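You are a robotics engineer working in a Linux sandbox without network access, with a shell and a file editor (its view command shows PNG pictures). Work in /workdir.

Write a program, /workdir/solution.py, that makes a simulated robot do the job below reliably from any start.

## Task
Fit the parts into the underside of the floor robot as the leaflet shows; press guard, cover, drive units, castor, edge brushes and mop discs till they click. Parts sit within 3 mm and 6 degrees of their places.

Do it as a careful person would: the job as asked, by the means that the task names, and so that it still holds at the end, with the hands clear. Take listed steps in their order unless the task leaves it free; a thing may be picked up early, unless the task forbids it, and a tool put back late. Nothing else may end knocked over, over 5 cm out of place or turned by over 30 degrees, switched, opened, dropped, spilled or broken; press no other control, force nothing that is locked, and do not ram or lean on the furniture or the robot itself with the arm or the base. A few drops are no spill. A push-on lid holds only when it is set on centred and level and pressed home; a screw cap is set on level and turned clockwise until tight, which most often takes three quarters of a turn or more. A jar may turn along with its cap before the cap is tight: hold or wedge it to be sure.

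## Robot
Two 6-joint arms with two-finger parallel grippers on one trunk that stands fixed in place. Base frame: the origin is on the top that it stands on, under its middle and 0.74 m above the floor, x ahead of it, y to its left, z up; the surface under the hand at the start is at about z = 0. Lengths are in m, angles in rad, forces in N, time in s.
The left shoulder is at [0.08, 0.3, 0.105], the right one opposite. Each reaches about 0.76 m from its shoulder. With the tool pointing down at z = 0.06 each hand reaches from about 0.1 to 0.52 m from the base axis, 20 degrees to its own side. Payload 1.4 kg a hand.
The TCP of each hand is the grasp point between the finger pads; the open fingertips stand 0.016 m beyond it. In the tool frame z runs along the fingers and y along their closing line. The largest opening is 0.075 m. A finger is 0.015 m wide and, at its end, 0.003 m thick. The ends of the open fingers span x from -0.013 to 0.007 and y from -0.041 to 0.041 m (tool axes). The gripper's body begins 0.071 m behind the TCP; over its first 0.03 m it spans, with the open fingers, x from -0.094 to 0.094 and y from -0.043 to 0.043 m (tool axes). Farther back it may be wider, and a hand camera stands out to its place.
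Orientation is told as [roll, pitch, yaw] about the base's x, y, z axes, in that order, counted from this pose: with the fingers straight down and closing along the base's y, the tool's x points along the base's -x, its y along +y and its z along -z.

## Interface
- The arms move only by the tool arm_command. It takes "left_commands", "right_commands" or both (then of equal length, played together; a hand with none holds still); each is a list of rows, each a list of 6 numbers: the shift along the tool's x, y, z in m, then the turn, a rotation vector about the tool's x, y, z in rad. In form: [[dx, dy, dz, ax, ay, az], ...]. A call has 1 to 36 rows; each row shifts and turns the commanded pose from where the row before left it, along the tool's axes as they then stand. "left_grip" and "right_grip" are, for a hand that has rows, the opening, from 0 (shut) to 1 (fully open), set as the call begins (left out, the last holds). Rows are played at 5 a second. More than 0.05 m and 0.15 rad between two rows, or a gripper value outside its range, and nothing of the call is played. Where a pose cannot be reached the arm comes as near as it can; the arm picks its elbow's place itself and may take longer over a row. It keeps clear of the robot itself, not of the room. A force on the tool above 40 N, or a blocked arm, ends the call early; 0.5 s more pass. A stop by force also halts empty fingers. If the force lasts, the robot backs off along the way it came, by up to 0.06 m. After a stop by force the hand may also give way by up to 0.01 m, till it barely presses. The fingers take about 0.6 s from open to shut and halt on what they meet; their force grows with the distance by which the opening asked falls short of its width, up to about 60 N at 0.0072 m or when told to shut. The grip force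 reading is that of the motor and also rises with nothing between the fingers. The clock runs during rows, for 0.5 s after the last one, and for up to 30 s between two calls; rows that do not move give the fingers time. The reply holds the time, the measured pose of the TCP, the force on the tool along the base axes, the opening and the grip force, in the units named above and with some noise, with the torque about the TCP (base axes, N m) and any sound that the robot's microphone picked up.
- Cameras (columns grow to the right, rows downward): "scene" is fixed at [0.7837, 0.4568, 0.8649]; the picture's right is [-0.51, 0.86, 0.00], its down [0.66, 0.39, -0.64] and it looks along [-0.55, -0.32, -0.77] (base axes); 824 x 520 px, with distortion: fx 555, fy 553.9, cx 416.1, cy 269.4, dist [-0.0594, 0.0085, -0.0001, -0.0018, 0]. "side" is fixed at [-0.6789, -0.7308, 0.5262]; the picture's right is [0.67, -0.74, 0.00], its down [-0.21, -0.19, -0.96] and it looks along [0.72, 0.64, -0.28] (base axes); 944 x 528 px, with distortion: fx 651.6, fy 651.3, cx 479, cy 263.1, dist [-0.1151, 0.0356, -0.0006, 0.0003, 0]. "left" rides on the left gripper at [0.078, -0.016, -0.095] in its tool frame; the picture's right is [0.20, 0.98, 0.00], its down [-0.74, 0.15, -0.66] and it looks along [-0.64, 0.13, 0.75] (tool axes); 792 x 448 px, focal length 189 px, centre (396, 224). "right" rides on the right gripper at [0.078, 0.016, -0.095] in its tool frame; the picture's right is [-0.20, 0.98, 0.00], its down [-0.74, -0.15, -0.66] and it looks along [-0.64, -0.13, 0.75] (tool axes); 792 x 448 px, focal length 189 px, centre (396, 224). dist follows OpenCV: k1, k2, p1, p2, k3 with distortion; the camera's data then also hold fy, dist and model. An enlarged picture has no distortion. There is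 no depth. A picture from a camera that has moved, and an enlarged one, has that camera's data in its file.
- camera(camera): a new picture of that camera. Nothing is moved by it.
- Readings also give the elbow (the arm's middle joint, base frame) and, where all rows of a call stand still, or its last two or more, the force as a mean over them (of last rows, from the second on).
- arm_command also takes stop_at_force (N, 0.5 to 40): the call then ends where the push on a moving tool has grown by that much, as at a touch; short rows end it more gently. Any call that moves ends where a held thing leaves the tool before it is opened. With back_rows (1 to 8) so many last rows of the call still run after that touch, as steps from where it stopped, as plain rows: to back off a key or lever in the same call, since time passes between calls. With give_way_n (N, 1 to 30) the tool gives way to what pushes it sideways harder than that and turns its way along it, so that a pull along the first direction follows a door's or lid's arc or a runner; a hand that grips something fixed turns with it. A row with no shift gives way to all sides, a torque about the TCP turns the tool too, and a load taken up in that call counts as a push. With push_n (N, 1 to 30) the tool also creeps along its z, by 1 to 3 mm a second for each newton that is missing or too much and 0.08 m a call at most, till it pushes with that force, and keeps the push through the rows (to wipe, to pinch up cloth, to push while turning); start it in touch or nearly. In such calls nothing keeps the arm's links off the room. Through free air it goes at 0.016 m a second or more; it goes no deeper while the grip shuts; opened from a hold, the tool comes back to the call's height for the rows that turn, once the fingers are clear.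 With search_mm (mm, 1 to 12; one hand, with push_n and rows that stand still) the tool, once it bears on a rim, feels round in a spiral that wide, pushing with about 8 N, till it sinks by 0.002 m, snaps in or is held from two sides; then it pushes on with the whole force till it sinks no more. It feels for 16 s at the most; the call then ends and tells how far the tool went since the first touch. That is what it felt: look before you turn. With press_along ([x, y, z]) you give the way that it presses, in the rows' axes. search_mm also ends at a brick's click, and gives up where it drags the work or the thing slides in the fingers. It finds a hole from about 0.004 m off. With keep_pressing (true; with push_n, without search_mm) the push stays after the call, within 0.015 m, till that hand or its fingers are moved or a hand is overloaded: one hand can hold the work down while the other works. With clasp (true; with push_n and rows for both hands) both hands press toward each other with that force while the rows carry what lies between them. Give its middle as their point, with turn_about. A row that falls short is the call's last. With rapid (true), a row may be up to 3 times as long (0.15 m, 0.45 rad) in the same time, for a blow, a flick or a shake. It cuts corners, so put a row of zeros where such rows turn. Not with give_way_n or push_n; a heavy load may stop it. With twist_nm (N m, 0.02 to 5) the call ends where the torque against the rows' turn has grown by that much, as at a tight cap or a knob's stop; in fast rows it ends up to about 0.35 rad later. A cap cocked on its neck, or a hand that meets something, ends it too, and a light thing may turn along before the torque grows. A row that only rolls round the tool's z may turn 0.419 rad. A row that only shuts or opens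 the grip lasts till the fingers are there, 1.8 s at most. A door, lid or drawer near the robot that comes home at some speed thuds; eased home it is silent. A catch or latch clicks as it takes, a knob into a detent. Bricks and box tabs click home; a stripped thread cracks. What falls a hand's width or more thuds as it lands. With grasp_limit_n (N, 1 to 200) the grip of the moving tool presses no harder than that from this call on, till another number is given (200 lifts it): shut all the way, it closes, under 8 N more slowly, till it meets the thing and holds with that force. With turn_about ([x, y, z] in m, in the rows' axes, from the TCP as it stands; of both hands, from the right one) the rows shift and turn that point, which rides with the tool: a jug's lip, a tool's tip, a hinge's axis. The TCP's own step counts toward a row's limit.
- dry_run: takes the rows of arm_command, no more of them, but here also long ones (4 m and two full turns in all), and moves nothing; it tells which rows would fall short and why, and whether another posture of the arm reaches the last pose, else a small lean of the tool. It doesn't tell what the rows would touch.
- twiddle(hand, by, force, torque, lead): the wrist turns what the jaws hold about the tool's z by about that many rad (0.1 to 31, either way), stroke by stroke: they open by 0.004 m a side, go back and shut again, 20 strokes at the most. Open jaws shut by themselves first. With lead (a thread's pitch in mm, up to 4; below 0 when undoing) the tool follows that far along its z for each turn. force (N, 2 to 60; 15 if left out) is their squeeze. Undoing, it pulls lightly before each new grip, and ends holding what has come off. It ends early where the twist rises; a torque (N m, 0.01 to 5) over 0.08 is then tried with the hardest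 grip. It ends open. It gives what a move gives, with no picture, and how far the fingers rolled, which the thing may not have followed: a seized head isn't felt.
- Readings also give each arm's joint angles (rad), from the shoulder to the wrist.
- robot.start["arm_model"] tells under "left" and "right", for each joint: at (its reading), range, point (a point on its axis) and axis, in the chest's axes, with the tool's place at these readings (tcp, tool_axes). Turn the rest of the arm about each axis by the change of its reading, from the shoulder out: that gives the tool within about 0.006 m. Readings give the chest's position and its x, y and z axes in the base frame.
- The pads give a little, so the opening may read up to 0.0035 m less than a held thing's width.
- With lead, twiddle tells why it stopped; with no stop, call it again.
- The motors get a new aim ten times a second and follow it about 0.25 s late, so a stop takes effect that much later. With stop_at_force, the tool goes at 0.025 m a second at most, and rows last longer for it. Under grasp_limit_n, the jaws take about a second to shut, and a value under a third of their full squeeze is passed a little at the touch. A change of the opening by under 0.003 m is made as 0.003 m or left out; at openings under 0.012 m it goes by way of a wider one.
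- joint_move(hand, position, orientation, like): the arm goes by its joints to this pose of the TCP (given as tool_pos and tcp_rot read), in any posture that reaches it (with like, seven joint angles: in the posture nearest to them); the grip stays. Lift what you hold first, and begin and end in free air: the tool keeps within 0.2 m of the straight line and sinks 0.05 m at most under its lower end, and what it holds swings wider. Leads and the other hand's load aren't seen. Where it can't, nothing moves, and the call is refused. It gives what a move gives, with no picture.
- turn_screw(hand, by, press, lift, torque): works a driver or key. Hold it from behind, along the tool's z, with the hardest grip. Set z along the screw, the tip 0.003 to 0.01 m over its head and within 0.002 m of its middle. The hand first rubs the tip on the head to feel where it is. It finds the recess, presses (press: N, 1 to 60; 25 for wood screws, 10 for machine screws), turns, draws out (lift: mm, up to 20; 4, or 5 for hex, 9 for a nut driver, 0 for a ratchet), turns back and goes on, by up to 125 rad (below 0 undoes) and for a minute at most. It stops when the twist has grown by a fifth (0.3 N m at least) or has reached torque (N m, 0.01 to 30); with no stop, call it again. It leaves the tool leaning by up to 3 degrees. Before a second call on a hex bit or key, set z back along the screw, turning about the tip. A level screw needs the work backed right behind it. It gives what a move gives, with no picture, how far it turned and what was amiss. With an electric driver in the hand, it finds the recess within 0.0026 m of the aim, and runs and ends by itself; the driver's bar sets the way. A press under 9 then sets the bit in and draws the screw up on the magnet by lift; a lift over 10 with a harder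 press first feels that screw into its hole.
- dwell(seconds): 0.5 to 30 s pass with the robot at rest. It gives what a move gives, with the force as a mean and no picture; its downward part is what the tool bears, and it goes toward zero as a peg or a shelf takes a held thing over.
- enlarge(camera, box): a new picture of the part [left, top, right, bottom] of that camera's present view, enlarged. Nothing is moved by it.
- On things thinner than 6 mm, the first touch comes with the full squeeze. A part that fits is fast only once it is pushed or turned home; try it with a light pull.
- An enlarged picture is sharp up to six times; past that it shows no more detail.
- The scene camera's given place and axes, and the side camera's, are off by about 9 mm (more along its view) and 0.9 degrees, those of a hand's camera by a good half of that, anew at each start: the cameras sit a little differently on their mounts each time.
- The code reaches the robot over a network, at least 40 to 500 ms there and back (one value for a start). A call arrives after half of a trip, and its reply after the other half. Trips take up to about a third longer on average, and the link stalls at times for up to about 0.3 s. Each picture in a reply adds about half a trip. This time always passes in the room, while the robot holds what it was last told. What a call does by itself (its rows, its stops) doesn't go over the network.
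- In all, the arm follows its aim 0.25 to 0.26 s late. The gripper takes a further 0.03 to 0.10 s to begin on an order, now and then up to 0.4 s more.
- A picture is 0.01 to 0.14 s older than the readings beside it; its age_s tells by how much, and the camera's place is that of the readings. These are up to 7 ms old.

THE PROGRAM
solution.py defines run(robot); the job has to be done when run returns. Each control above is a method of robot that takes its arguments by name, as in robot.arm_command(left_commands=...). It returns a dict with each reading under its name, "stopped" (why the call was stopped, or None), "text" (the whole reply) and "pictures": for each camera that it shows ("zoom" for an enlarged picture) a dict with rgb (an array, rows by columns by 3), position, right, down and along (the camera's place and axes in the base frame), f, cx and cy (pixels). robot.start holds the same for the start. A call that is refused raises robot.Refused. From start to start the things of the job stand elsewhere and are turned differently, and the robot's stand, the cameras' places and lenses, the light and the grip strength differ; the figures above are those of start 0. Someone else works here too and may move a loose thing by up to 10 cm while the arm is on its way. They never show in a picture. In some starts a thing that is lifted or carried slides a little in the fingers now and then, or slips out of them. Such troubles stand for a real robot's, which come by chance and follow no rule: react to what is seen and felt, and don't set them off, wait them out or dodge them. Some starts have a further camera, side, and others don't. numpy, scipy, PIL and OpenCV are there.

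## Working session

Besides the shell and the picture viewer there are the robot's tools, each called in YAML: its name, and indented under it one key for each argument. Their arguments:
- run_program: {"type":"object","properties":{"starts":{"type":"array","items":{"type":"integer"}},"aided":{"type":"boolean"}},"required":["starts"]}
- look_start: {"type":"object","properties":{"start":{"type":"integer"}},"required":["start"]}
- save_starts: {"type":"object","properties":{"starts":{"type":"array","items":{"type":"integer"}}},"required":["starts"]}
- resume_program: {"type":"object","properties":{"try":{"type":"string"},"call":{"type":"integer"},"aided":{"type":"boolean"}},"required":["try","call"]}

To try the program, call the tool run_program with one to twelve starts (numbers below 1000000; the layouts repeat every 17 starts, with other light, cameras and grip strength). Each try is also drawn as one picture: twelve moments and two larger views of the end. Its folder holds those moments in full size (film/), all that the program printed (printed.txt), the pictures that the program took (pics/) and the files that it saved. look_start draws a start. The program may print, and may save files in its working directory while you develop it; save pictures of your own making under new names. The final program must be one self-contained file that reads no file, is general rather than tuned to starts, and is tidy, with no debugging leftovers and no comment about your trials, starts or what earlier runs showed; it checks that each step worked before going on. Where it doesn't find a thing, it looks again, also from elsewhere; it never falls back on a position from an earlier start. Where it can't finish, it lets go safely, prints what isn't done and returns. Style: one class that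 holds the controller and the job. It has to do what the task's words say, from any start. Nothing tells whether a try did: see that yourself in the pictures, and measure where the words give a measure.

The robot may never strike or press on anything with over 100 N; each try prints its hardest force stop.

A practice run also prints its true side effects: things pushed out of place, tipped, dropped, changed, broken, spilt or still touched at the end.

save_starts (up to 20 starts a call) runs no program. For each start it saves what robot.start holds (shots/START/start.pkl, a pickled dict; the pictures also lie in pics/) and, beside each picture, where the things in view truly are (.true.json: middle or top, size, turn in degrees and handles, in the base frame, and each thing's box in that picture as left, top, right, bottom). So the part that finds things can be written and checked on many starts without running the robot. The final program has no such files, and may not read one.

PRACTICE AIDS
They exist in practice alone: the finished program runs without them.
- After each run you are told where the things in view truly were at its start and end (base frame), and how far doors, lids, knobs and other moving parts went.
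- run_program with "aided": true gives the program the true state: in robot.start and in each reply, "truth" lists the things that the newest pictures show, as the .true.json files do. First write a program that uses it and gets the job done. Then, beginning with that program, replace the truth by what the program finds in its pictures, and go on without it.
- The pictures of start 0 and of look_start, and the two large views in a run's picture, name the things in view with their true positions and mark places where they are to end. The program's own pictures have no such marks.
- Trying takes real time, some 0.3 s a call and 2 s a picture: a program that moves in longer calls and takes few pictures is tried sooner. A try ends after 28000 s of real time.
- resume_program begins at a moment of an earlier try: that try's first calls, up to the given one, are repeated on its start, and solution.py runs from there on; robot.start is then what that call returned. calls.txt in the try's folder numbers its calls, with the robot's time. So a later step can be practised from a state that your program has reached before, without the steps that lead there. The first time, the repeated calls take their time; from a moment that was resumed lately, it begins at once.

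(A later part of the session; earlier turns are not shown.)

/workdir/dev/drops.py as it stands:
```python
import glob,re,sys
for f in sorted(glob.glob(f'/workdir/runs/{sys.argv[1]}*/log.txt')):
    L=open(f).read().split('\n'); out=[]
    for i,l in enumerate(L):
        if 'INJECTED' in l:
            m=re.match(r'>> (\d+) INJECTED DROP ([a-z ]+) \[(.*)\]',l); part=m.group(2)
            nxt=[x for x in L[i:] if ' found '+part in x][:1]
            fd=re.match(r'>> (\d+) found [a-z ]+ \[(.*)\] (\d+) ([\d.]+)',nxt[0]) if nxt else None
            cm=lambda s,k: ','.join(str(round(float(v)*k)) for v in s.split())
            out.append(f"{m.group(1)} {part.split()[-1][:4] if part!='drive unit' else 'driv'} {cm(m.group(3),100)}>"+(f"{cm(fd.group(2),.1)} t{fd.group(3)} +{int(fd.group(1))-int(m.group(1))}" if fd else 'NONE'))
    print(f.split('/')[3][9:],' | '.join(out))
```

run_program:
  starts: [308,309,310,311,312,313,314,315,316,317,318,319]

```text
start 308: the program ran to its end; ended at 2851 s after 954 calls; force stops 0; side effects: none; picture: runs/042_start308/film.png
truly, at the start (base frame, m): floor robot middle [0.342, -0.017, 0.049], turned 95.0 degrees; brush roller middle [0.45, 0.24, 0.028], turned -90.0 degrees; battery pack middle [0.3, 0.185, 0.028], turned -90.0 degrees; dust box middle [0.33, -0.24, 0.029], turned -90.0 degrees; filter cassette middle [0.428, -0.411, 0.022], turned -55.0 degrees; roller guard middle [0.375, 0.24, 0.019], turned -90.0 degrees; battery cover middle [0.03, 0.135, 0.006], turned -140.0 degrees; drive unit middle [0.435, -0.22, 0.039], turned -90.0 degrees; edge brush middle [0.287, 0.27, 0.023], turned -4.0 degrees; mop disc middle [0.182, -0.225, 0.023], turned -99.0 degrees; drive unit middle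 [0.414, -0.292, 0.026], turned 30.0 degrees; edge brush middle [0.195, 0.346, 0.023], turned 104.0 degrees; mop disc middle [0.213, -0.342, 0.023], turned -123.0 degrees; ball castor middle [0.326, -0.503, 0.014], turned 74.0 degrees; floor robot board middle [0.335, -0.03, 0.006], turned -90.0 degrees; floor robot leaflet middle [0.605, -0.03, 0.133], turned -90.0 degrees
truly, at the end (base frame, m): floor robot middle [0.342, -0.017, 0.049], turned 95.0 degrees; brush roller middle [0.344, -0.016, 0.076], turned 95.0 degrees; battery pack middle [0.274, -0.022, 0.066], turned -85.0 degrees; dust box middle [0.33, -0.24, 0.029], turned -90.0 degrees; filter cassette middle [0.428, -0.411, 0.022], turned -55.0 degrees; roller guard middle [0.344, -0.017, 0.081], turned -86.0 degrees; battery cover middle [0.274, -0.022, 0.08], turned -85.0 degrees; drive unit middle [0.337, 0.091, 0.077], turned -85.0 degrees; edge brush middle [0.287, 0.27, 0.023], turned -4.0 degrees; mop disc middle [0.182, -0.225, 0.023], turned -99.0 degrees; drive unit middle [0.355, -0.124, 0.077], turned -85.0 degrees; edge brush middle [0.195, 0.346, 0.023], turned 104.0 degrees; mop disc middle [0.213, -0.342, 0.023], turned -123.0 degrees; ball castor middle [0.332, -0.23, 0.04], turned 30.0 degrees
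Trying again: the right arm was stopped on its way.
Trying again: the drive unit is not held as it should be.
Trying again: the right arm was stopped on its way.
Stopping: harness: too long.
Not fitted: castor, dust box, filter, edge brush, edge brush, mop disc, mop disc.
real 2304 drops 3

start 309: the program ran to its end; ended at 1870 s after 853 calls; force stops 0; side effects: none; picture: runs/042_start309/film.png
truly, at the start (base frame, m): floor robot middle [0.343, 0.17, 0.049], turned -90.0 degrees; brush roller middle [0.505, 0.442, 0.025], turned -155.0 degrees; battery pack middle [0.3, 0.385, 0.028], turned -90.0 degrees; dust box middle [0.33, -0.04, 0.029], turned -90.0 degrees; filter cassette middle [0.345, -0.147, 0.022], turned -157.0 degrees; roller guard middle [0.375, 0.44, 0.019], turned -90.0 degrees; battery cover middle [0.207, 0.362, 0.018], turned -163.0 degrees; drive unit middle [0.435, -0.02, 0.039], turned -90.0 degrees; edge brush middle [0.306, 0.521, 0.023], turned 83.0 degrees; mop disc middle [0.199, -0.17, 0.023], turned 79.0 degrees; drive unit middle [0.414, -0.218, 0.026], turned -94.0 degrees; edge brush middle [0.187, 0.51, 0.023], turned -169.0 degrees; mop disc middle [0.123, -0.046, 0.011], turned 61.0 degrees; ball castor middle [0.487, -0.131, 0.026], turned 67.0 degrees; floor robot board middle [0.335, 0.17, 0.006], turned -90.0 degrees; floor robot leaflet middle [0.605, 0.17, 0.133], turned -90.0 degrees
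truly, at the end (base frame, m): floor robot middle [0.343, 0.17, 0.049], turned -90.0 degrees; brush roller middle [0.341, 0.17, 0.076], turned -90.0 degrees; battery pack middle [0.412, 0.169, 0.066], turned 90.0 degrees; dust box middle [0.33, -0.04, 0.029], turned -90.0 degrees; filter cassette middle [0.345, -0.147, 0.022], turned -157.0 degrees; roller guard middle [0.341, 0.17, 0.081], turned 90.0 degrees; battery cover middle [0.263, 0.349, 0.018], turned -166.0 degrees; drive unit middle [0.435, -0.02, 0.039], turned -90.0 degrees; edge brush middle [0.306, 0.521, 0.023], turned 82.0 degrees; mop disc middle [0.199, -0.17, 0.023], turned 79.0 degrees; drive unit middle [0.414, -0.218, 0.026], turned -94.0 degrees; edge brush middle [0.187, 0.51, 0.023], turned -169.0 degrees; mop disc middle [0.123, -0.046, 0.011], turned 61.0 degrees; ball castor middle [0.487, -0.132, 0.026], turned 67.0 degrees; floor robot board middle [0.335, 0.17, 0.006], turned -90.0 degrees
Trying again: the brush roller is not held as it should be.
Trying again: the roller guard is not held as it should be.
Trying again: the left arm was stopped on its way.
Trying again: the left arm was stopped on its way.
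Trying again: the battery cover does not go in.
Trying again: the battery cover does not go in.
Trying again: the battery cover does not go in.
Stopping: harness: too long.
Not fitted: battery cover, drive unit, drive unit, castor, dust box, filter, edge brush, edge brush, mop disc, mop disc.
real 1936 drops 4

start 310: the program ran to its end; ended at 3280 s after 1329 calls; force stops 0; side effects: none; picture: runs/042_start310/film.png
truly, at the start (base frame, m): floor robot middle [0.339, 0.09, 0.049], turned -90.0 degrees; brush roller middle [0.444, 0.361, 0.028], turned -90.0 degrees; battery pack middle [0.295, 0.305, 0.028], turned -90.0 degrees; dust box middle [0.327, -0.12, 0.029], turned -90.0 degrees; filter cassette middle [0.385, -0.209, 0.022], turned -96.0 degrees; roller guard middle [0.367, 0.402, 0.019], turned 86.0 degrees; battery cover middle [0.02, 0.159, 0.006], turned -113.0 degrees; drive unit middle [0.432, -0.099, 0.039], turned -90.0 degrees; edge brush middle [0.286, 0.436, 0.023], turned 77.0 degrees; mop disc middle [0.143, -0.219, 0.011], turned -110.0 degrees; drive unit middle [0.466, -0.151, 0.026], turned 74.0 degrees; edge brush middle [0.175, 0.46, 0.023], turned -58.0 degrees; mop disc middle [0.24, -0.138, 0.023], turned 76.0 degrees; ball castor middle [0.508, -0.345, 0.014], turned -71.0 degrees; floor robot board middle [0.331, 0.09, 0.006], turned -90.0 degrees; floor robot leaflet middle [0.605, 0.07, 0.133], turned -90.0 degrees
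truly, at the end (base frame, m): floor robot middle [0.355, 0.051, 0.048], turned -76.0 degrees; brush roller middle [0.353, 0.051, 0.076], turned -76.0 degrees; battery pack middle [0.42, 0.068, 0.066], turned -76.0 degrees; dust box middle [0.277, 0.031, 0.067], turned -76.0 degrees; filter cassette middle [0.271, -0.118, 0.037], turned -19.0 degrees; roller guard middle [0.353, 0.051, 0.08], turned 104.0 degrees; battery cover middle [0.42, 0.068, 0.08], turned -75.0 degrees; drive unit middle [0.324, 0.155, 0.076], turned -75.0 degrees; edge brush middle [0.286, 0.436, 0.023], turned 77.0 degrees; mop disc middle [0.143, -0.219, 0.011], turned -110.0 degrees; drive unit middle [0.378, -0.054, 0.076], turned -76.0 degrees; edge brush middle [0.175, 0.46, 0.023], turned -58.0 degrees; mop disc middle [0.239, -0.139, 0.022], turned 76.0 degrees; ball castor middle [0.467, 0.08, 0.073], turned 23.0 degrees
Trying again: the brush roller is not held as it should be.
Trying again: the drive unit is not held as it should be.
Trying again: the right arm does not get where it should.
Trying again: the right arm does not get where it should.
Trying again: the right arm does not get where it should.
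Trying again: the drive unit is not held as it should be.
Trying again: the left arm was stopped on its way.
Trying again: the left arm was stopped on its way.
Trying again: the right arm was stopped on its way.
Stopping: harness: too long.
Not fitted: filter, edge brush, edge brush, mop disc, mop disc.
real 2712 drops 7

start 311: the program ran to its end; ended at 2420 s after 1115 calls; force stops 0; side effects: none; picture: runs/042_start311/film.png
truly, at the start (base frame, m): floor robot middle [0.343, -0.23, 0.049], turned -90.0 degrees; brush roller middle [0.45, 0.04, 0.028], turned -90.0 degrees; battery pack middle [0.29, 0.014, 0.028], turned 12.0 degrees; dust box middle [0.361, -0.416, 0.029], turned 90.0 degrees; filter cassette middle [0.376, -0.502, 0.022], turned -109.0 degrees; roller guard middle [0.374, 0.078, 0.019], turned 95.0 degrees; battery cover middle [0.165, -0.007, 0.016], turned -17.0 degrees; drive unit middle [0.435, -0.42, 0.039], turned -90.0 degrees; edge brush middle [0.287, 0.1, 0.023], turned -90.0 degrees; mop disc middle [0.128, -0.479, 0.011], turned 54.0 degrees; drive unit middle [0.322, -0.625, 0.026], turned -87.0 degrees; edge brush middle [0.136, 0.093, 0.011], turned 149.0 degrees; mop disc middle [0.223, -0.474, 0.023], turned -40.0 degrees; ball castor middle [0.61, -0.57, 0.014], turned -3.0 degrees; floor robot board middle [0.335, -0.23, 0.006], turned -90.0 degrees; floor robot leaflet middle [0.605, -0.23, 0.133], turned -90.0 degrees
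truly, at the end (base frame, m): floor robot middle [0.343, -0.23, 0.049], turned -90.0 degrees; brush roller middle [0.341, -0.23, 0.076], turned -90.0 degrees; battery pack middle [0.41, -0.231, 0.066], turned -90.0 degrees; dust box middle [0.262, -0.23, 0.067], turned -90.0 degrees; filter cassette middle [0.262, -0.23, 0.084], turned -90.0 degrees; roller guard middle [0.341, -0.23, 0.081], turned 90.0 degrees; battery cover middle [0.411, -0.23, 0.08], turned -90.0 degrees; drive unit middle [0.339, -0.338, 0.077], turned -90.0 degrees; edge brush middle [0.42, -0.141, 0.085], turned -133.0 degrees; mop disc middle [0.261, -0.161, 0.085], turned 178.0 degrees; drive unit middle [0.339, -0.122, 0.077], turned 90.0 degrees; edge brush middle [0.433, -0.317, 0.085], turned 63.0 degrees; mop disc middle [0.261, -0.299, 0.085], turned 40.0 degrees; ball castor middle [0.459, -0.23, 0.073], turned -13.0 degrees; floor robot board middle [0.335, -0.23, 0.006], turned -90.0 degrees
Trying again: the right arm was stopped on its way.
Trying again: the roller guard is not held as it should be.
Trying again: the battery cover is not held as it should be.
Trying again: the right arm was stopped on its way.
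Trying again: the drive unit is not held as it should be.
Trying again: the drive unit has slipped out of the fingers.
Trying again: the drive unit is not held as it should be.
Trying again: the right arm was stopped on its way.
Trying again: the right arm was stopped on its way.
Trying again: the right arm was stopped on its way.
All parts are fitted.
real 2342 drops 9

start 312: the program ran to its end; ended at 2529 s after 1221 calls; force stops 0; side effects: none; picture: runs/042_start312/film.png
truly, at the start (base frame, m): floor robot middle [0.342, 0.193, 0.049], turned -90.0 degrees; brush roller middle [0.498, 0.512, 0.026], turned -58.0 degrees; battery pack middle [0.302, 0.43, 0.028], turned 77.0 degrees; dust box middle [0.33, -0.017, 0.029], turned -90.0 degrees; filter cassette middle [0.359, -0.139, 0.022], turned 104.0 degrees; roller guard middle [0.373, 0.463, 0.019], turned -90.0 degrees; battery cover middle [0.133, 0.429, 0.012], turned -26.0 degrees; drive unit middle [0.458, 0.013, 0.026], turned 58.0 degrees; edge brush middle [0.285, 0.523, 0.023], turned -90.0 degrees; mop disc middle [0.141, -0.033, 0.011], turned 106.0 degrees; drive unit middle [0.485, -0.159, 0.026], turned -50.0 degrees; edge brush middle [0.15, 0.54, 0.013], turned 8.0 degrees; mop disc middle [0.165, -0.154, 0.019], turned -110.0 degrees; ball castor middle [0.298, -0.091, 0.026], turned 77.0 degrees
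truly, at the end (base frame, m): floor robot middle [0.342, 0.193, 0.049], turned -90.0 degrees; brush roller middle [0.339, 0.193, 0.076], turned -90.0 degrees; battery pack middle [0.409, 0.194, 0.066], turned -90.0 degrees; dust box middle [0.262, 0.193, 0.067], turned -89.0 degrees; filter cassette middle [0.262, 0.192, 0.084], turned 91.0 degrees; roller guard middle [0.34, 0.193, 0.081], turned 90.0 degrees; battery cover middle [0.41, 0.193, 0.08], turned 91.0 degrees; drive unit middle [0.337, 0.301, 0.077], turned 90.0 degrees; edge brush middle [0.422, 0.116, 0.085], turned -151.0 degrees; mop disc middle [0.26, 0.262, 0.085], turned 113.0 degrees; drive unit middle [0.338, 0.085, 0.077], turned 91.0 degrees; edge brush middle [0.421, 0.284, 0.085], turned -154.0 degrees; mop disc middle [0.26, 0.124, 0.085], turned -50.0 degrees; ball castor middle [0.458, 0.194, 0.073], turned 94.0 degrees; floor robot board middle [0.334, 0.193, 0.006], turned -90.0 degrees
Trying again: something lies where the brush roller was to be set down.
Trying again: the left arm was stopped on its way.
Trying again: the left arm was stopped on its way.
Trying again: the battery is not held as it should be.
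Trying again: the right arm was stopped on its way.
Trying again: the left arm was stopped on its way.
Trying again: the drive unit is not held as it should be.
Trying again: the right arm was stopped on its way.
Trying again: the castor is not held as it should be.
Trying again: the left arm was stopped on its way.
Trying again: the left arm was stopped on its way.
All parts are fitted.
real 2553 drops 10

start 313: the program ran to its end; ended at 1877 s after 920 calls; force stops 0; side effects: none; picture: runs/042_start313/film.png
truly, at the start (base frame, m): floor robot middle [0.343, -0.23, 0.049], turned -90.0 degrees; brush roller middle [0.465, 0.099, 0.028], turned -63.0 degrees; battery pack middle [0.3, -0.015, 0.028], turned -90.0 degrees; dust box middle [0.33, -0.44, 0.029], turned -90.0 degrees; filter cassette middle [0.316, -0.626, 0.02], turned 25.0 degrees; roller guard middle [0.375, 0.04, 0.019], turned -90.0 degrees; battery cover middle [0.135, -0.03, 0.012], turned 32.0 degrees; drive unit middle [0.401, -0.436, 0.026], turned -171.0 degrees; edge brush middle [0.287, 0.1, 0.023], turned -90.0 degrees; mop disc middle [0.129, -0.487, 0.011], turned 80.0 degrees; drive unit middle [0.511, -0.489, 0.022], turned 0.0 degrees; edge brush middle [0.132, 0.119, 0.011], turned -35.0 degrees; mop disc middle [0.224, -0.506, 0.023], turned -47.0 degrees; ball castor middle [0.433, -0.599, 0.026], turned -7.0 degrees; floor robot board middle [0.335, -0.23, 0.006], turned -90.0 degrees; floor robot leaflet middle [0.605, -0.23, 0.133], turned -90.0 degrees
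truly, at the end (base frame, m): floor robot middle [0.343, -0.23, 0.049], turned -90.0 degrees; brush roller middle [0.341, -0.23, 0.076], turned -90.0 degrees; battery pack middle [0.412, -0.229, 0.066], turned 90.0 degrees; dust box middle [0.33, -0.44, 0.029], turned -90.0 degrees; filter cassette middle [0.316, -0.63, 0.019], turned 23.0 degrees; roller guard middle [0.341, -0.23, 0.081], turned -90.0 degrees; battery cover middle [0.237, -0.031, 0.018], turned 113.0 degrees; drive unit middle [0.401, -0.436, 0.026], turned -170.0 degrees; edge brush middle [0.288, 0.1, 0.023], turned -90.0 degrees; mop disc middle [0.129, -0.487, 0.011], turned 80.0 degrees; drive unit middle [0.514, -0.489, 0.022], turned 0.0 degrees; edge brush middle [0.132, 0.119, 0.011], turned -35.0 degrees; mop disc middle [0.224, -0.506, 0.023], turned -47.0 degrees; ball castor middle [0.433, -0.599, 0.026], turned -7.0 degrees; floor robot board middle [0.335, -0.23, 0.006], turned -90.0 degrees
Trying again: the right arm was stopped on its way.
Trying again: the right arm was stopped on its way.
Trying again: the right arm was stopped on its way.
Trying again: the left arm was stopped on its way.
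Trying again: the right arm was stopped on its way.
Trying again: the battery cover does not go in.
Trying again: the battery cover does not go in.
Trying again: the battery cover does not go in.
Stopping: harness: too long.
Not fitted: battery cover, drive unit, drive unit, castor, dust box, filter, edge brush, edge brush, mop disc, mop disc.
real 2143 drops 5

start 314: the program ran to its end; ended at 2971 s after 1504 calls; force stops 0; side effects: none; picture: runs/042_start314/film.png
truly, at the start (base frame, m): floor robot middle [0.343, -0.13, 0.049], turned -90.0 degrees; brush roller middle [0.486, 0.168, 0.027], turned 127.0 degrees; battery pack middle [0.297, 0.118, 0.028], turned -173.0 degrees; dust box middle [0.33, -0.34, 0.029], turned -90.0 degrees; filter cassette middle [0.338, -0.513, 0.022], turned -16.0 degrees; roller guard middle [0.383, 0.182, 0.019], turned 92.0 degrees; battery cover middle [0.166, 0.137, 0.016], turned 46.0 degrees; drive unit middle [0.42, -0.324, 0.026], turned -8.0 degrees; edge brush middle [0.302, 0.219, 0.023], turned 108.0 degrees; mop disc middle [0.235, -0.335, 0.023], turned -90.0 degrees; drive unit middle [0.336, -0.426, 0.026], turned -6.0 degrees; edge brush middle [0.144, -0.008, 0.013], turned -151.0 degrees; mop disc middle [0.187, -0.412, 0.023], turned 169.0 degrees; ball castor middle [0.452, -0.511, 0.026], turned 104.0 degrees; floor robot board middle [0.335, -0.13, 0.006], turned -90.0 degrees
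truly, at the end (base frame, m): floor robot middle [0.343, -0.13, 0.049], turned -90.0 degrees; brush roller middle [0.341, -0.129, 0.076], turned -90.0 degrees; battery pack middle [0.411, -0.13, 0.066], turned -90.0 degrees; dust box middle [0.263, -0.129, 0.067], turned 90.0 degrees; filter cassette middle [0.292, -0.395, 0.022], turned 40.0 degrees; roller guard middle [0.341, -0.13, 0.081], turned -90.0 degrees; battery cover middle [0.411, -0.13, 0.08], turned 90.0 degrees; drive unit middle [0.339, -0.022, 0.077], turned -90.0 degrees; edge brush middle [0.302, 0.22, 0.023], turned 108.0 degrees; mop disc middle [0.235, -0.335, 0.023], turned -90.0 degrees; drive unit middle [0.339, -0.238, 0.077], turned 90.0 degrees; edge brush middle [0.138, -0.008, 0.013], turned -151.0 degrees; mop disc middle [0.187, -0.412, 0.023], turned 169.0 degrees; ball castor middle [0.459, -0.13, 0.073], turned 64.0 degrees; floor robot board middle [0.335, -0.13, 0.006], turned -90.0 degrees
Trying again: the right arm was stopped on its way.
Trying again: the left arm was stopped on its way.
Trying again: the right arm was stopped on its way.
Trying again: the right arm was stopped on its way.
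Trying again: the right arm was stopped on its way.
Trying again: the castor is not held as it should be.
Trying again: the right arm was stopped on its way.
Trying again: the right arm was stopped on its way.
Trying again: the filter does not go in.
Trying again: the filter does not go in.
Trying again: the filter does not go in.
Trying again: the right arm was stopped on its way.
Trying again: the right arm was stopped on its way.
Stopping: harness: too long.
Not fitted: filter, edge brush, edge brush, mop disc, mop disc.
real 2621 drops 10

start 315: the program ran to its end; ended at 1900 s after 902 calls; force stops 0; side effects: none; picture: runs/042_start315/film.png
truly, at the start (base frame, m): floor robot middle [0.343, 0.17, 0.049], turned -90.0 degrees; brush roller middle [0.49, 0.524, 0.027], turned -22.0 degrees; battery pack middle [0.3, 0.385, 0.028], turned -90.0 degrees; dust box middle [0.33, -0.04, 0.029], turned -90.0 degrees; filter cassette middle [0.309, -0.198, 0.022], turned -85.0 degrees; roller guard middle [0.375, 0.44, 0.019], turned -90.0 degrees; battery cover middle [0.163, 0.4, 0.015], turned 68.0 degrees; drive unit middle [0.454, -0.052, 0.026], turned -101.0 degrees; edge brush middle [0.303, 0.558, 0.023], turned -96.0 degrees; mop disc middle [0.235, -0.035, 0.023], turned -90.0 degrees; drive unit middle [0.388, -0.09, 0.026], turned 177.0 degrees; edge brush middle [0.157, 0.571, 0.014], turned 174.0 degrees; mop disc middle [0.137, -0.031, 0.011], turned 176.0 degrees; ball castor middle [0.458, -0.168, 0.026], turned 176.0 degrees
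truly, at the end (base frame, m): floor robot middle [0.343, 0.17, 0.049], turned -90.0 degrees; brush roller middle [0.341, 0.17, 0.076], turned -90.0 degrees; battery pack middle [0.411, 0.17, 0.066], turned 90.0 degrees; dust box middle [0.263, 0.171, 0.067], turned -90.0 degrees; filter cassette middle [0.263, 0.171, 0.084], turned 91.0 degrees; roller guard middle [0.341, 0.17, 0.081], turned -90.0 degrees; battery cover middle [0.411, 0.17, 0.08], turned 90.0 degrees; drive unit middle [0.339, 0.278, 0.077], turned -90.0 degrees; edge brush middle [0.427, 0.078, 0.085], turned 11.0 degrees; mop disc middle [0.261, 0.239, 0.085], turned -49.0 degrees; drive unit middle [0.339, 0.062, 0.077], turned -90.0 degrees; edge brush middle [0.427, 0.246, 0.085], turned 5.0 degrees; mop disc middle [0.261, 0.101, 0.085], turned -140.0 degrees; ball castor middle [0.459, 0.17, 0.073], turned -64.0 degrees; floor robot board middle [0.335, 0.17, 0.006], turned -90.0 degrees
Trying again: the left arm was stopped on its way.
Trying again: the left arm was stopped on its way.
Trying again: the drive unit is not where it was.
Trying again: the left arm was stopped on its way.
All parts are fitted.
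real 2094 drops 3

start 316: the program ran to its end; ended at 2244 s after 1019 calls; force stops 0; side effects: none; picture: runs/042_start316/film.png
truly, at the start (base frame, m): floor robot middle [0.343, -0.23, 0.049], turned -90.0 degrees; brush roller middle [0.45, 0.04, 0.028], turned -90.0 degrees; battery pack middle [0.3, -0.015, 0.028], turned -90.0 degrees; dust box middle [0.33, -0.44, 0.029], turned -90.0 degrees; filter cassette middle [0.344, -0.591, 0.022], turned 16.0 degrees; roller guard middle [0.375, 0.04, 0.019], turned -90.0 degrees; battery cover middle [0.072, -0.111, 0.006], turned -47.0 degrees; drive unit middle [0.435, -0.42, 0.039], turned -90.0 degrees; edge brush middle [0.287, 0.1, 0.023], turned -90.0 degrees; mop disc middle [0.197, -0.445, 0.023], turned -150.0 degrees; drive unit middle [0.429, -0.634, 0.023], turned -90.0 degrees; edge brush middle [0.161, 0.095, 0.016], turned -26.0 degrees; mop disc middle [0.222, -0.544, 0.023], turned -36.0 degrees; ball castor middle [0.486, -0.549, 0.026], turned -127.0 degrees; floor robot board middle [0.335, -0.23, 0.006], turned -90.0 degrees; wide nozzle middle [0.172, -0.555, -0.331], turned -90.0 degrees
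truly, at the end (base frame, m): floor robot middle [0.343, -0.23, 0.049], turned -90.0 degrees; brush roller middle [0.341, -0.23, 0.076], turned -90.0 degrees; dust box middle [0.264, -0.23, 0.067], turned 90.0 degrees; filter cassette middle [0.263, -0.23, 0.084], turned 90.0 degrees; roller guard middle [0.341, -0.23, 0.081], turned 90.0 degrees; battery cover middle [0.411, -0.23, 0.08], turned -90.0 degrees; drive unit middle [0.339, -0.338, 0.077], turned -90.0 degrees; edge brush middle [0.424, -0.307, 0.085], turned -165.0 degrees; mop disc middle [0.261, -0.299, 0.085], turned -1.0 degrees; drive unit middle [0.339, -0.122, 0.077], turned 90.0 degrees; edge brush middle [0.424, -0.139, 0.085], turned -162.0 degrees; mop disc middle [0.261, -0.161, 0.085], turned 54.0 degrees; ball castor middle [0.459, -0.23, 0.073], turned -150.0 degrees; floor robot board middle [0.335, -0.23, 0.006], turned -90.0 degrees
Trying again: the right arm was stopped on its way.
Trying again: the right arm was stopped on its way.
Trying again: the battery cannot be brought to its place as it lies.
Trying again: the right arm was stopped on its way.
Trying again: the right arm was stopped on its way.
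Trying again: the right arm was stopped on its way.
Trying again: the castor is not held as it should be.
All parts are fitted.
real 2378 drops 6

start 317: the program ran to its end; ended at 2545 s after 1197 calls; force stops 0; side effects: none; picture: runs/042_start317/film.png
truly, at the start (base frame, m): floor robot middle [0.343, 0.17, 0.049], turned -90.0 degrees; brush roller middle [0.503, 0.521, 0.025], turned -61.0 degrees; battery pack middle [0.3, 0.385, 0.028], turned -90.0 degrees; dust box middle [0.337, -0.034, 0.029], turned -81.0 degrees; filter cassette middle [0.345, -0.126, 0.022], turned -52.0 degrees; roller guard middle [0.384, 0.447, 0.019], turned -96.0 degrees; battery cover middle [0.13, 0.066, 0.006], turned 81.0 degrees; drive unit middle [0.435, -0.02, 0.039], turned -90.0 degrees; edge brush middle [0.287, 0.5, 0.023], turned -90.0 degrees; mop disc middle [0.167, -0.031, 0.02], turned 116.0 degrees; drive unit middle [0.362, -0.232, 0.024], turned -90.0 degrees; edge brush middle [0.12, 0.46, 0.011], turned -125.0 degrees; mop disc middle [0.2, -0.146, 0.023], turned 126.0 degrees; ball castor middle [0.442, -0.1, 0.026], turned 127.0 degrees; floor robot board middle [0.335, 0.17, 0.006], turned -90.0 degrees; floor robot leaflet middle [0.609, 0.175, 0.133], turned -91.0 degrees
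truly, at the end (base frame, m): floor robot middle [0.343, 0.17, 0.049], turned -90.0 degrees; brush roller middle [0.341, 0.17, 0.076], turned -90.0 degrees; battery pack middle [0.41, 0.171, 0.066], turned 90.0 degrees; dust box middle [0.263, 0.17, 0.067], turned 90.0 degrees; filter cassette middle [0.263, 0.17, 0.084], turned -90.0 degrees; roller guard middle [0.341, 0.17, 0.081], turned -90.0 degrees; battery cover middle [0.411, 0.17, 0.08], turned 90.0 degrees; drive unit middle [0.339, 0.062, 0.077], turned 91.0 degrees; edge brush middle [0.432, 0.081, 0.085], turned 52.0 degrees; mop disc middle [0.261, 0.101, 0.085], turned 179.0 degrees; drive unit middle [0.339, 0.278, 0.077], turned -90.0 degrees; mop disc middle [0.261, 0.239, 0.085], turned 53.0 degrees; floor robot board middle [0.335, 0.17, 0.006], turned -90.0 degrees
Trying again: the brush roller is not held as it should be.
Trying again: the left arm was stopped on its way.
Trying again: the left arm was stopped on its way.
Trying again: the left arm was stopped on its way.
Trying again: the battery is not held as it should be.
Trying again: the right arm was stopped on its way.
Trying again: the left arm was stopped on its way.
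Trying again: the left arm was stopped on its way.
Trying again: the right arm was stopped on its way.
Trying again: the right arm was stopped on its way.
Trying again: the left arm was stopped on its way.
Trying again: the left arm was stopped on its way.
Trying again: the left arm was stopped on its way.
All parts are fitted.
real 2246 drops 9

start 318: the program ran to its end; ended at 2211 s after 1038 calls; force stops 0; side effects: none; picture: runs/042_start318/film.png
truly, at the start (base frame, m): floor robot middle [0.343, -0.23, 0.049], turned -90.0 degrees; brush roller middle [0.481, 0.084, 0.027], turned -144.0 degrees; battery pack middle [0.3, -0.015, 0.028], turned -90.0 degrees; dust box middle [0.352, -0.446, 0.029], turned -92.0 degrees; filter cassette middle [0.355, -0.575, 0.022], turned -23.0 degrees; roller guard middle [0.375, 0.04, 0.019], turned -90.0 degrees; battery cover middle [0.082, -0.117, 0.006], turned 99.0 degrees; drive unit middle [0.451, -0.433, 0.026], turned 103.0 degrees; edge brush middle [0.287, 0.1, 0.023], turned -90.0 degrees; mop disc middle [0.14, -0.511, 0.011], turned 76.0 degrees; drive unit middle [0.435, -0.49, 0.039], turned -90.0 degrees; edge brush middle [0.146, 0.042, 0.013], turned -23.0 degrees; mop disc middle [0.23, -0.488, 0.023], turned -168.0 degrees; ball castor middle [0.493, -0.567, 0.026], turned -121.0 degrees
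truly, at the end (base frame, m): floor robot middle [0.343, -0.23, 0.049], turned -90.0 degrees; brush roller middle [0.341, -0.23, 0.076], turned -90.0 degrees; battery pack middle [0.41, -0.23, 0.066], turned 90.0 degrees; dust box middle [0.263, -0.23, 0.067], turned 90.0 degrees; filter cassette middle [0.262, -0.23, 0.084], turned 90.0 degrees; roller guard middle [0.341, -0.23, 0.081], turned -90.0 degrees; battery cover middle [0.411, -0.23, 0.08], turned 90.0 degrees; drive unit middle [0.339, -0.122, 0.077], turned 90.0 degrees; edge brush middle [0.421, -0.14, 0.085], turned -135.0 degrees; mop disc middle [0.261, -0.161, 0.085], turned 135.0 degrees; drive unit middle [0.339, -0.338, 0.077], turned -90.0 degrees; edge brush middle [0.42, -0.309, 0.085], turned -129.0 degrees; mop disc middle [0.261, -0.299, 0.085], turned -154.0 degrees; ball castor middle [0.459, -0.23, 0.073], turned -147.0 degrees; floor robot board middle [0.335, -0.23, 0.006], turned -90.0 degrees
Trying again: the right arm was stopped on its way.
Trying again: the right arm was stopped on its way.
Trying again: the left arm was stopped on its way.
Trying again: the left arm was stopped on its way.
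Trying again: the right arm was stopped on its way.
Trying again: the right arm was stopped on its way.
Trying again: the right arm was stopped on its way.
All parts are fitted.
real 2248 drops 7

start 319: the program ran to its end; ended at 3034 s after 1363 calls; force stops 0; side effects: none; picture: runs/042_start319/film.png
truly, at the start (base frame, m): floor robot middle [0.343, 0.17, 0.049], turned -90.0 degrees; brush roller middle [0.466, 0.536, 0.027], turned -69.0 degrees; battery pack middle [0.287, 0.409, 0.028], turned -81.0 degrees; dust box middle [0.33, -0.04, 0.029], turned -90.0 degrees; filter cassette middle [0.327, -0.18, 0.022], turned 79.0 degrees; roller guard middle [0.375, 0.44, 0.019], turned -90.0 degrees; battery cover middle [0.095, 0.466, 0.006], turned -85.0 degrees; drive unit middle [0.482, -0.027, 0.026], turned 0.0 degrees; edge brush middle [0.297, 0.521, 0.023], turned 157.0 degrees; mop disc middle [0.251, -0.03, 0.023], turned -15.0 degrees; drive unit middle [0.411, -0.084, 0.026], turned 29.0 degrees; edge brush middle [0.205, 0.364, 0.023], turned 151.0 degrees; mop disc middle [0.192, -0.144, 0.023], turned -63.0 degrees; ball castor middle [0.47, -0.13, 0.026], turned -132.0 degrees; teal card box right front ear middle [-0.027, 0.363, -0.103], turned to -0.0 degrees (shut 90.0, open 0.0); thumb nut middle [-0.028, 0.505, -0.22], turned -90.0 degrees
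truly, at the end (base frame, m): floor robot middle [0.343, 0.17, 0.049], turned -90.0 degrees; brush roller middle [0.341, 0.17, 0.076], turned -90.0 degrees; battery pack middle [0.411, 0.17, 0.066], turned 90.0 degrees; dust box middle [0.264, 0.17, 0.067], turned 90.0 degrees; filter cassette middle [0.264, 0.17, 0.084], turned 90.0 degrees; roller guard middle [0.341, 0.17, 0.081], turned -90.0 degrees; battery cover middle [0.411, 0.17, 0.08], turned -90.0 degrees; drive unit middle [0.339, 0.062, 0.077], turned 90.0 degrees; edge brush middle [0.434, 0.087, 0.085], turned 98.0 degrees; mop disc middle [0.261, 0.101, 0.085], turned -152.0 degrees; drive unit middle [0.339, 0.278, 0.077], turned 89.0 degrees; edge brush middle [0.424, 0.262, 0.085], turned -167.0 degrees; mop disc middle [0.261, 0.239, 0.085], turned -34.0 degrees; floor robot board middle [0.335, 0.17, 0.006], turned -90.0 degrees
truly, parts that move: teal card box right front ear turns from 90 (shut) to 0 (open) degrees: -0 at the start, -0 to -0 on the way, -0 at the end; teal card box right lid wing turns from 90 (shut) to 0 (open) degrees: 0 at the start, 0 to 0 on the way, 0 at the end; teal card box right side turns from 90 (shut) to 0 (open) degrees: 0 at the start, 0 to 0 on the way, 0 at the end; teal card box right back ear turns from 90 (shut) to 0 (open) degrees: 0 at the start, 0 to 0 on the way, 0 at the end
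Trying again: the left arm was stopped on its way.
Trying again: the brush roller is not held as it should be.
Trying again: the left arm was stopped on its way.
Trying again: the battery is not where it was.
Trying again: the left arm was stopped on its way.
Trying again: the left arm was stopped on its way.
Trying again: the left arm was stopped on its way.
Trying again: the right arm was stopped on its way.
Trying again: the fingers do not get around the drive unit.
Trying again: the drive unit is not held as it should be.
Trying again: the fingers do not get around the drive unit.
Trying again: the right arm was stopped on its way.
Trying again: the right arm was stopped on its way.
Trying again: the left arm was stopped on its way.
Trying again: the left arm was stopped on its way.
Trying again: the left arm was stopped on its way.
All parts are fitted.
real 2938 drops 10
```

```bash
cd /workdir; ls runs | tail -30; wc -l dev/src/*; cat dev/lv.sh
```

```text
040_start290
040_start291
040_start292
040_start293
040_start294
040_start295
041_start296
041_start297
041_start298
041_start299
041_start300
041_start301
041_start302
041_start303
041_start304
041_start305
041_start306
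041_start307
042_start308
042_start309
042_start310
042_start311
042_start312
042_start313
042_start314
042_start315
042_start316
042_start317
042_start318
042_start319
    92 dev/src/a_geom.py
   144 dev/src/b_shapes.py
   103 dev/src/c_models.py
   249 dev/src/d_vision.py
   199 dev/src/e_arm.py
   178 dev/src/f_parts.py
   273 dev/src/g_control.py
   157 dev/src/h_look.py
   146 dev/src/i_search.py
   152 dev/src/j_plan.py
   357 dev/src/k_job.py
  2050 total
#!/bin/bash
# compact view of a run's log: lv.sh run [all]
f=/workdir/runs/$1/log.txt
if [ -z "$2" ]; then grep -E "^>>|left the|stopped|force|thud|refus" $f | grep -vE "patch|found" | sed 's/  */ /g; s/arm_command [a-z_]*=[0-9]*//g; s/grip \[[^]]*\] cost 0.0 //; s/\. / /g' | cut -c1-170
else grep -E "^ ?>|heard|left the" $f | grep -vE "patch|found" | cut -c1-150 | awk '/^>>/{printf "\n"} {printf "%s | ",$0}' | sed 's/  */ /g; s/arm_command [a-z_]*=[0-9]*//g'; fi
```

```bash
cd /workdir; wc runs/042_start310/printed.txt; python dev/drops.py 042
```

```text
 12 118 615 runs/042_start310/printed.txt
308 302 driv 43,-22,8>44,-21,1 t0 +14 | 418 driv 35,-33,9>36,-32,1 t1 +14 | 535 cast 31,-25,11>NONE
309 156 roll 51,44,8>52,43,1 t6 +17 | 262 guar 38,44,8>38,44,1 t0 +15 | 325 batt 36,26,15>36,29,8 t3 +14 | 403 cove 29,33,12>27,35,1 t0 +15
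310 160 roll 45,36,8>44,38,1 t0 +31 | 306 batt 40,10,12>NONE | 433 driv 34,-1,12>42,-8,1 t0 +59 | 510 driv 43,-11,8>42,-9,1 t2 +13 | 740 cast 23,-5,9>21,-4,1 t0 +16 | 776 cast 21,-4,12>20,-2,1 t1 +18 | 888 filt 28,-9,15>NONE
311 153 roll 39,3,12>43,5,2 t5 +18 | 262 guar 39,3,6>NONE | 356 cove 17,0,8>18,-2,1 t17 +12 | 383 cove 17,0,8>18,-2,0 t9 +13 | 496 driv 32,-63,8>38,-64,3 t109 +15 | 526 driv 33,-65,7>38,-66,1 t89 +14 | 666 cast 22,-8,9>26,-8,3 t91 +14 | 695 cast 25,-12,13>-6,-17,2 t90 +112 | 920 filt 37,-47,16>42,-48,1 t1 +13
312 156 roll 23,43,6>24,44,1 t1 +23 | 234 guar 40,44,15>40,45,1 t1 +13 | 306 batt 39,32,15>42,40,5 t179 +13 | 411 batt 32,39,9>33,40,1 t3 +14 | 518 driv 43,2,12>44,0,2 t89 +18 | 558 driv 38,20,15>40,20,14 t138 +13 | 817 cast 24,-10,6>24,-12,3 t92 +18 | 852 cast 25,-10,8>25,-12,3 t91 +17 | 1012 filt 26,20,13>27,20,8 t2 +14 | 1132 disc 23,3,13>23,3,1 t1 +13
313 187 roll 21,-5,7>21,-4,2 t1 +15 | 225 roll 24,-10,14>22,-11,2 t1 +14 | 335 batt 34,-10,14>36,0,4 t177 +14 | 368 batt 28,5,11>31,5,4 t173 +17 | 479 cove 29,-10,13>25,-3,1 t2 +16
314 282 batt 29,9,13>28,8,1 t2 +15 | 312 batt 27,6,7>26,6,1 t1 +18 | 427 driv 32,-42,9>27,-44,2 t86 +13 | 610 driv 22,5,14>21,3,1 t0 +15 | 805 cast 23,-47,8>22,-45,2 t90 +13 | 830 cast 22,-47,8>23,-45,3 t90 +13 | 942 box 33,-34,12>29,-34,4 t89 +15 | 982 box 28,-26,18>24,-34,3 t20 +13 | 1394 filt 33,-50,7>30,-50,1 t2 +13 | 1423 filt 32,-50,7>29,-50,1 t2 +12
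315 210 batt 30,36,14>31,35,1 t1 +14 | 317 driv 42,9,15>51,-3,6 t155 +13 | 416 driv 33,30,13>24,48,1 t1 +21
316 192 guar 34,6,14>34,4,1 t3 +16 | 261 batt 34,-12,15>34,-13,9 t165 +41 | 400 batt 24,-6,16>23,-7,2 t1 +13 | 570 driv 42,-30,14>38,-31,8 t79 +14 | 708 cast 40,-38,14>37,-39,1 t0 +12 | 732 cast 37,-39,9>36,-38,1 t1 +14
317 235 guar 34,17,12>34,16,8 t3 +15 | 340 batt 31,39,11>31,37,1 t1 +16 | 462 cove 20,-1,12>17,0,2 t22 +19 | 500 cove 18,2,12>20,1,2 t5 +13 | 565 driv 40,13,15>40,12,9 t91 +14 | 620 driv 27,-3,15>26,-5,2 t90 +17 | 843 cast 26,-12,10>27,-12,1 t1 +17 | 936 box 30,9,16>30,10,8 t15 +16 | 1069 brus 29,50,9>30,48,1 t1 +14
318 243 batt 40,-22,14>40,-21,8 t39 +13 | 503 driv 25,-7,12>25,-5,1 t1 +13 | 601 cast 28,2,7>29,0,2 t90 +18 | 634 cast 28,-1,14>26,0,3 t90 +16 | 758 box 36,-42,15>35,-42,1 t4 +16 | 789 box 35,-42,11>33,-42,1 t3 +15 | 942 brus 42,-15,13>42,-14,8 t7 +14
319 159 roll 37,22,13>37,21,7 t1 +17 | 206 roll 34,16,11>35,16,6 t1 +20 | 288 batt 30,32,15>31,42,3 t96 +14 | 538 driv 13,5,12>12,1,1 t90 +13 | 633 driv 36,-27,9>41,-28,1 t91 +18 | 889 cast 45,-12,8>46,-12,3 t90 +18 | 922 cast 44,-12,8>45,-11,2 t91 +18 | 1078 box 33,-3,12>32,-3,1 t4 +16 | 1287 disc 25,17,15>24,16,8 t22 +13 | 1315 disc 22,16,15>24,16,8 t23 +13
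```

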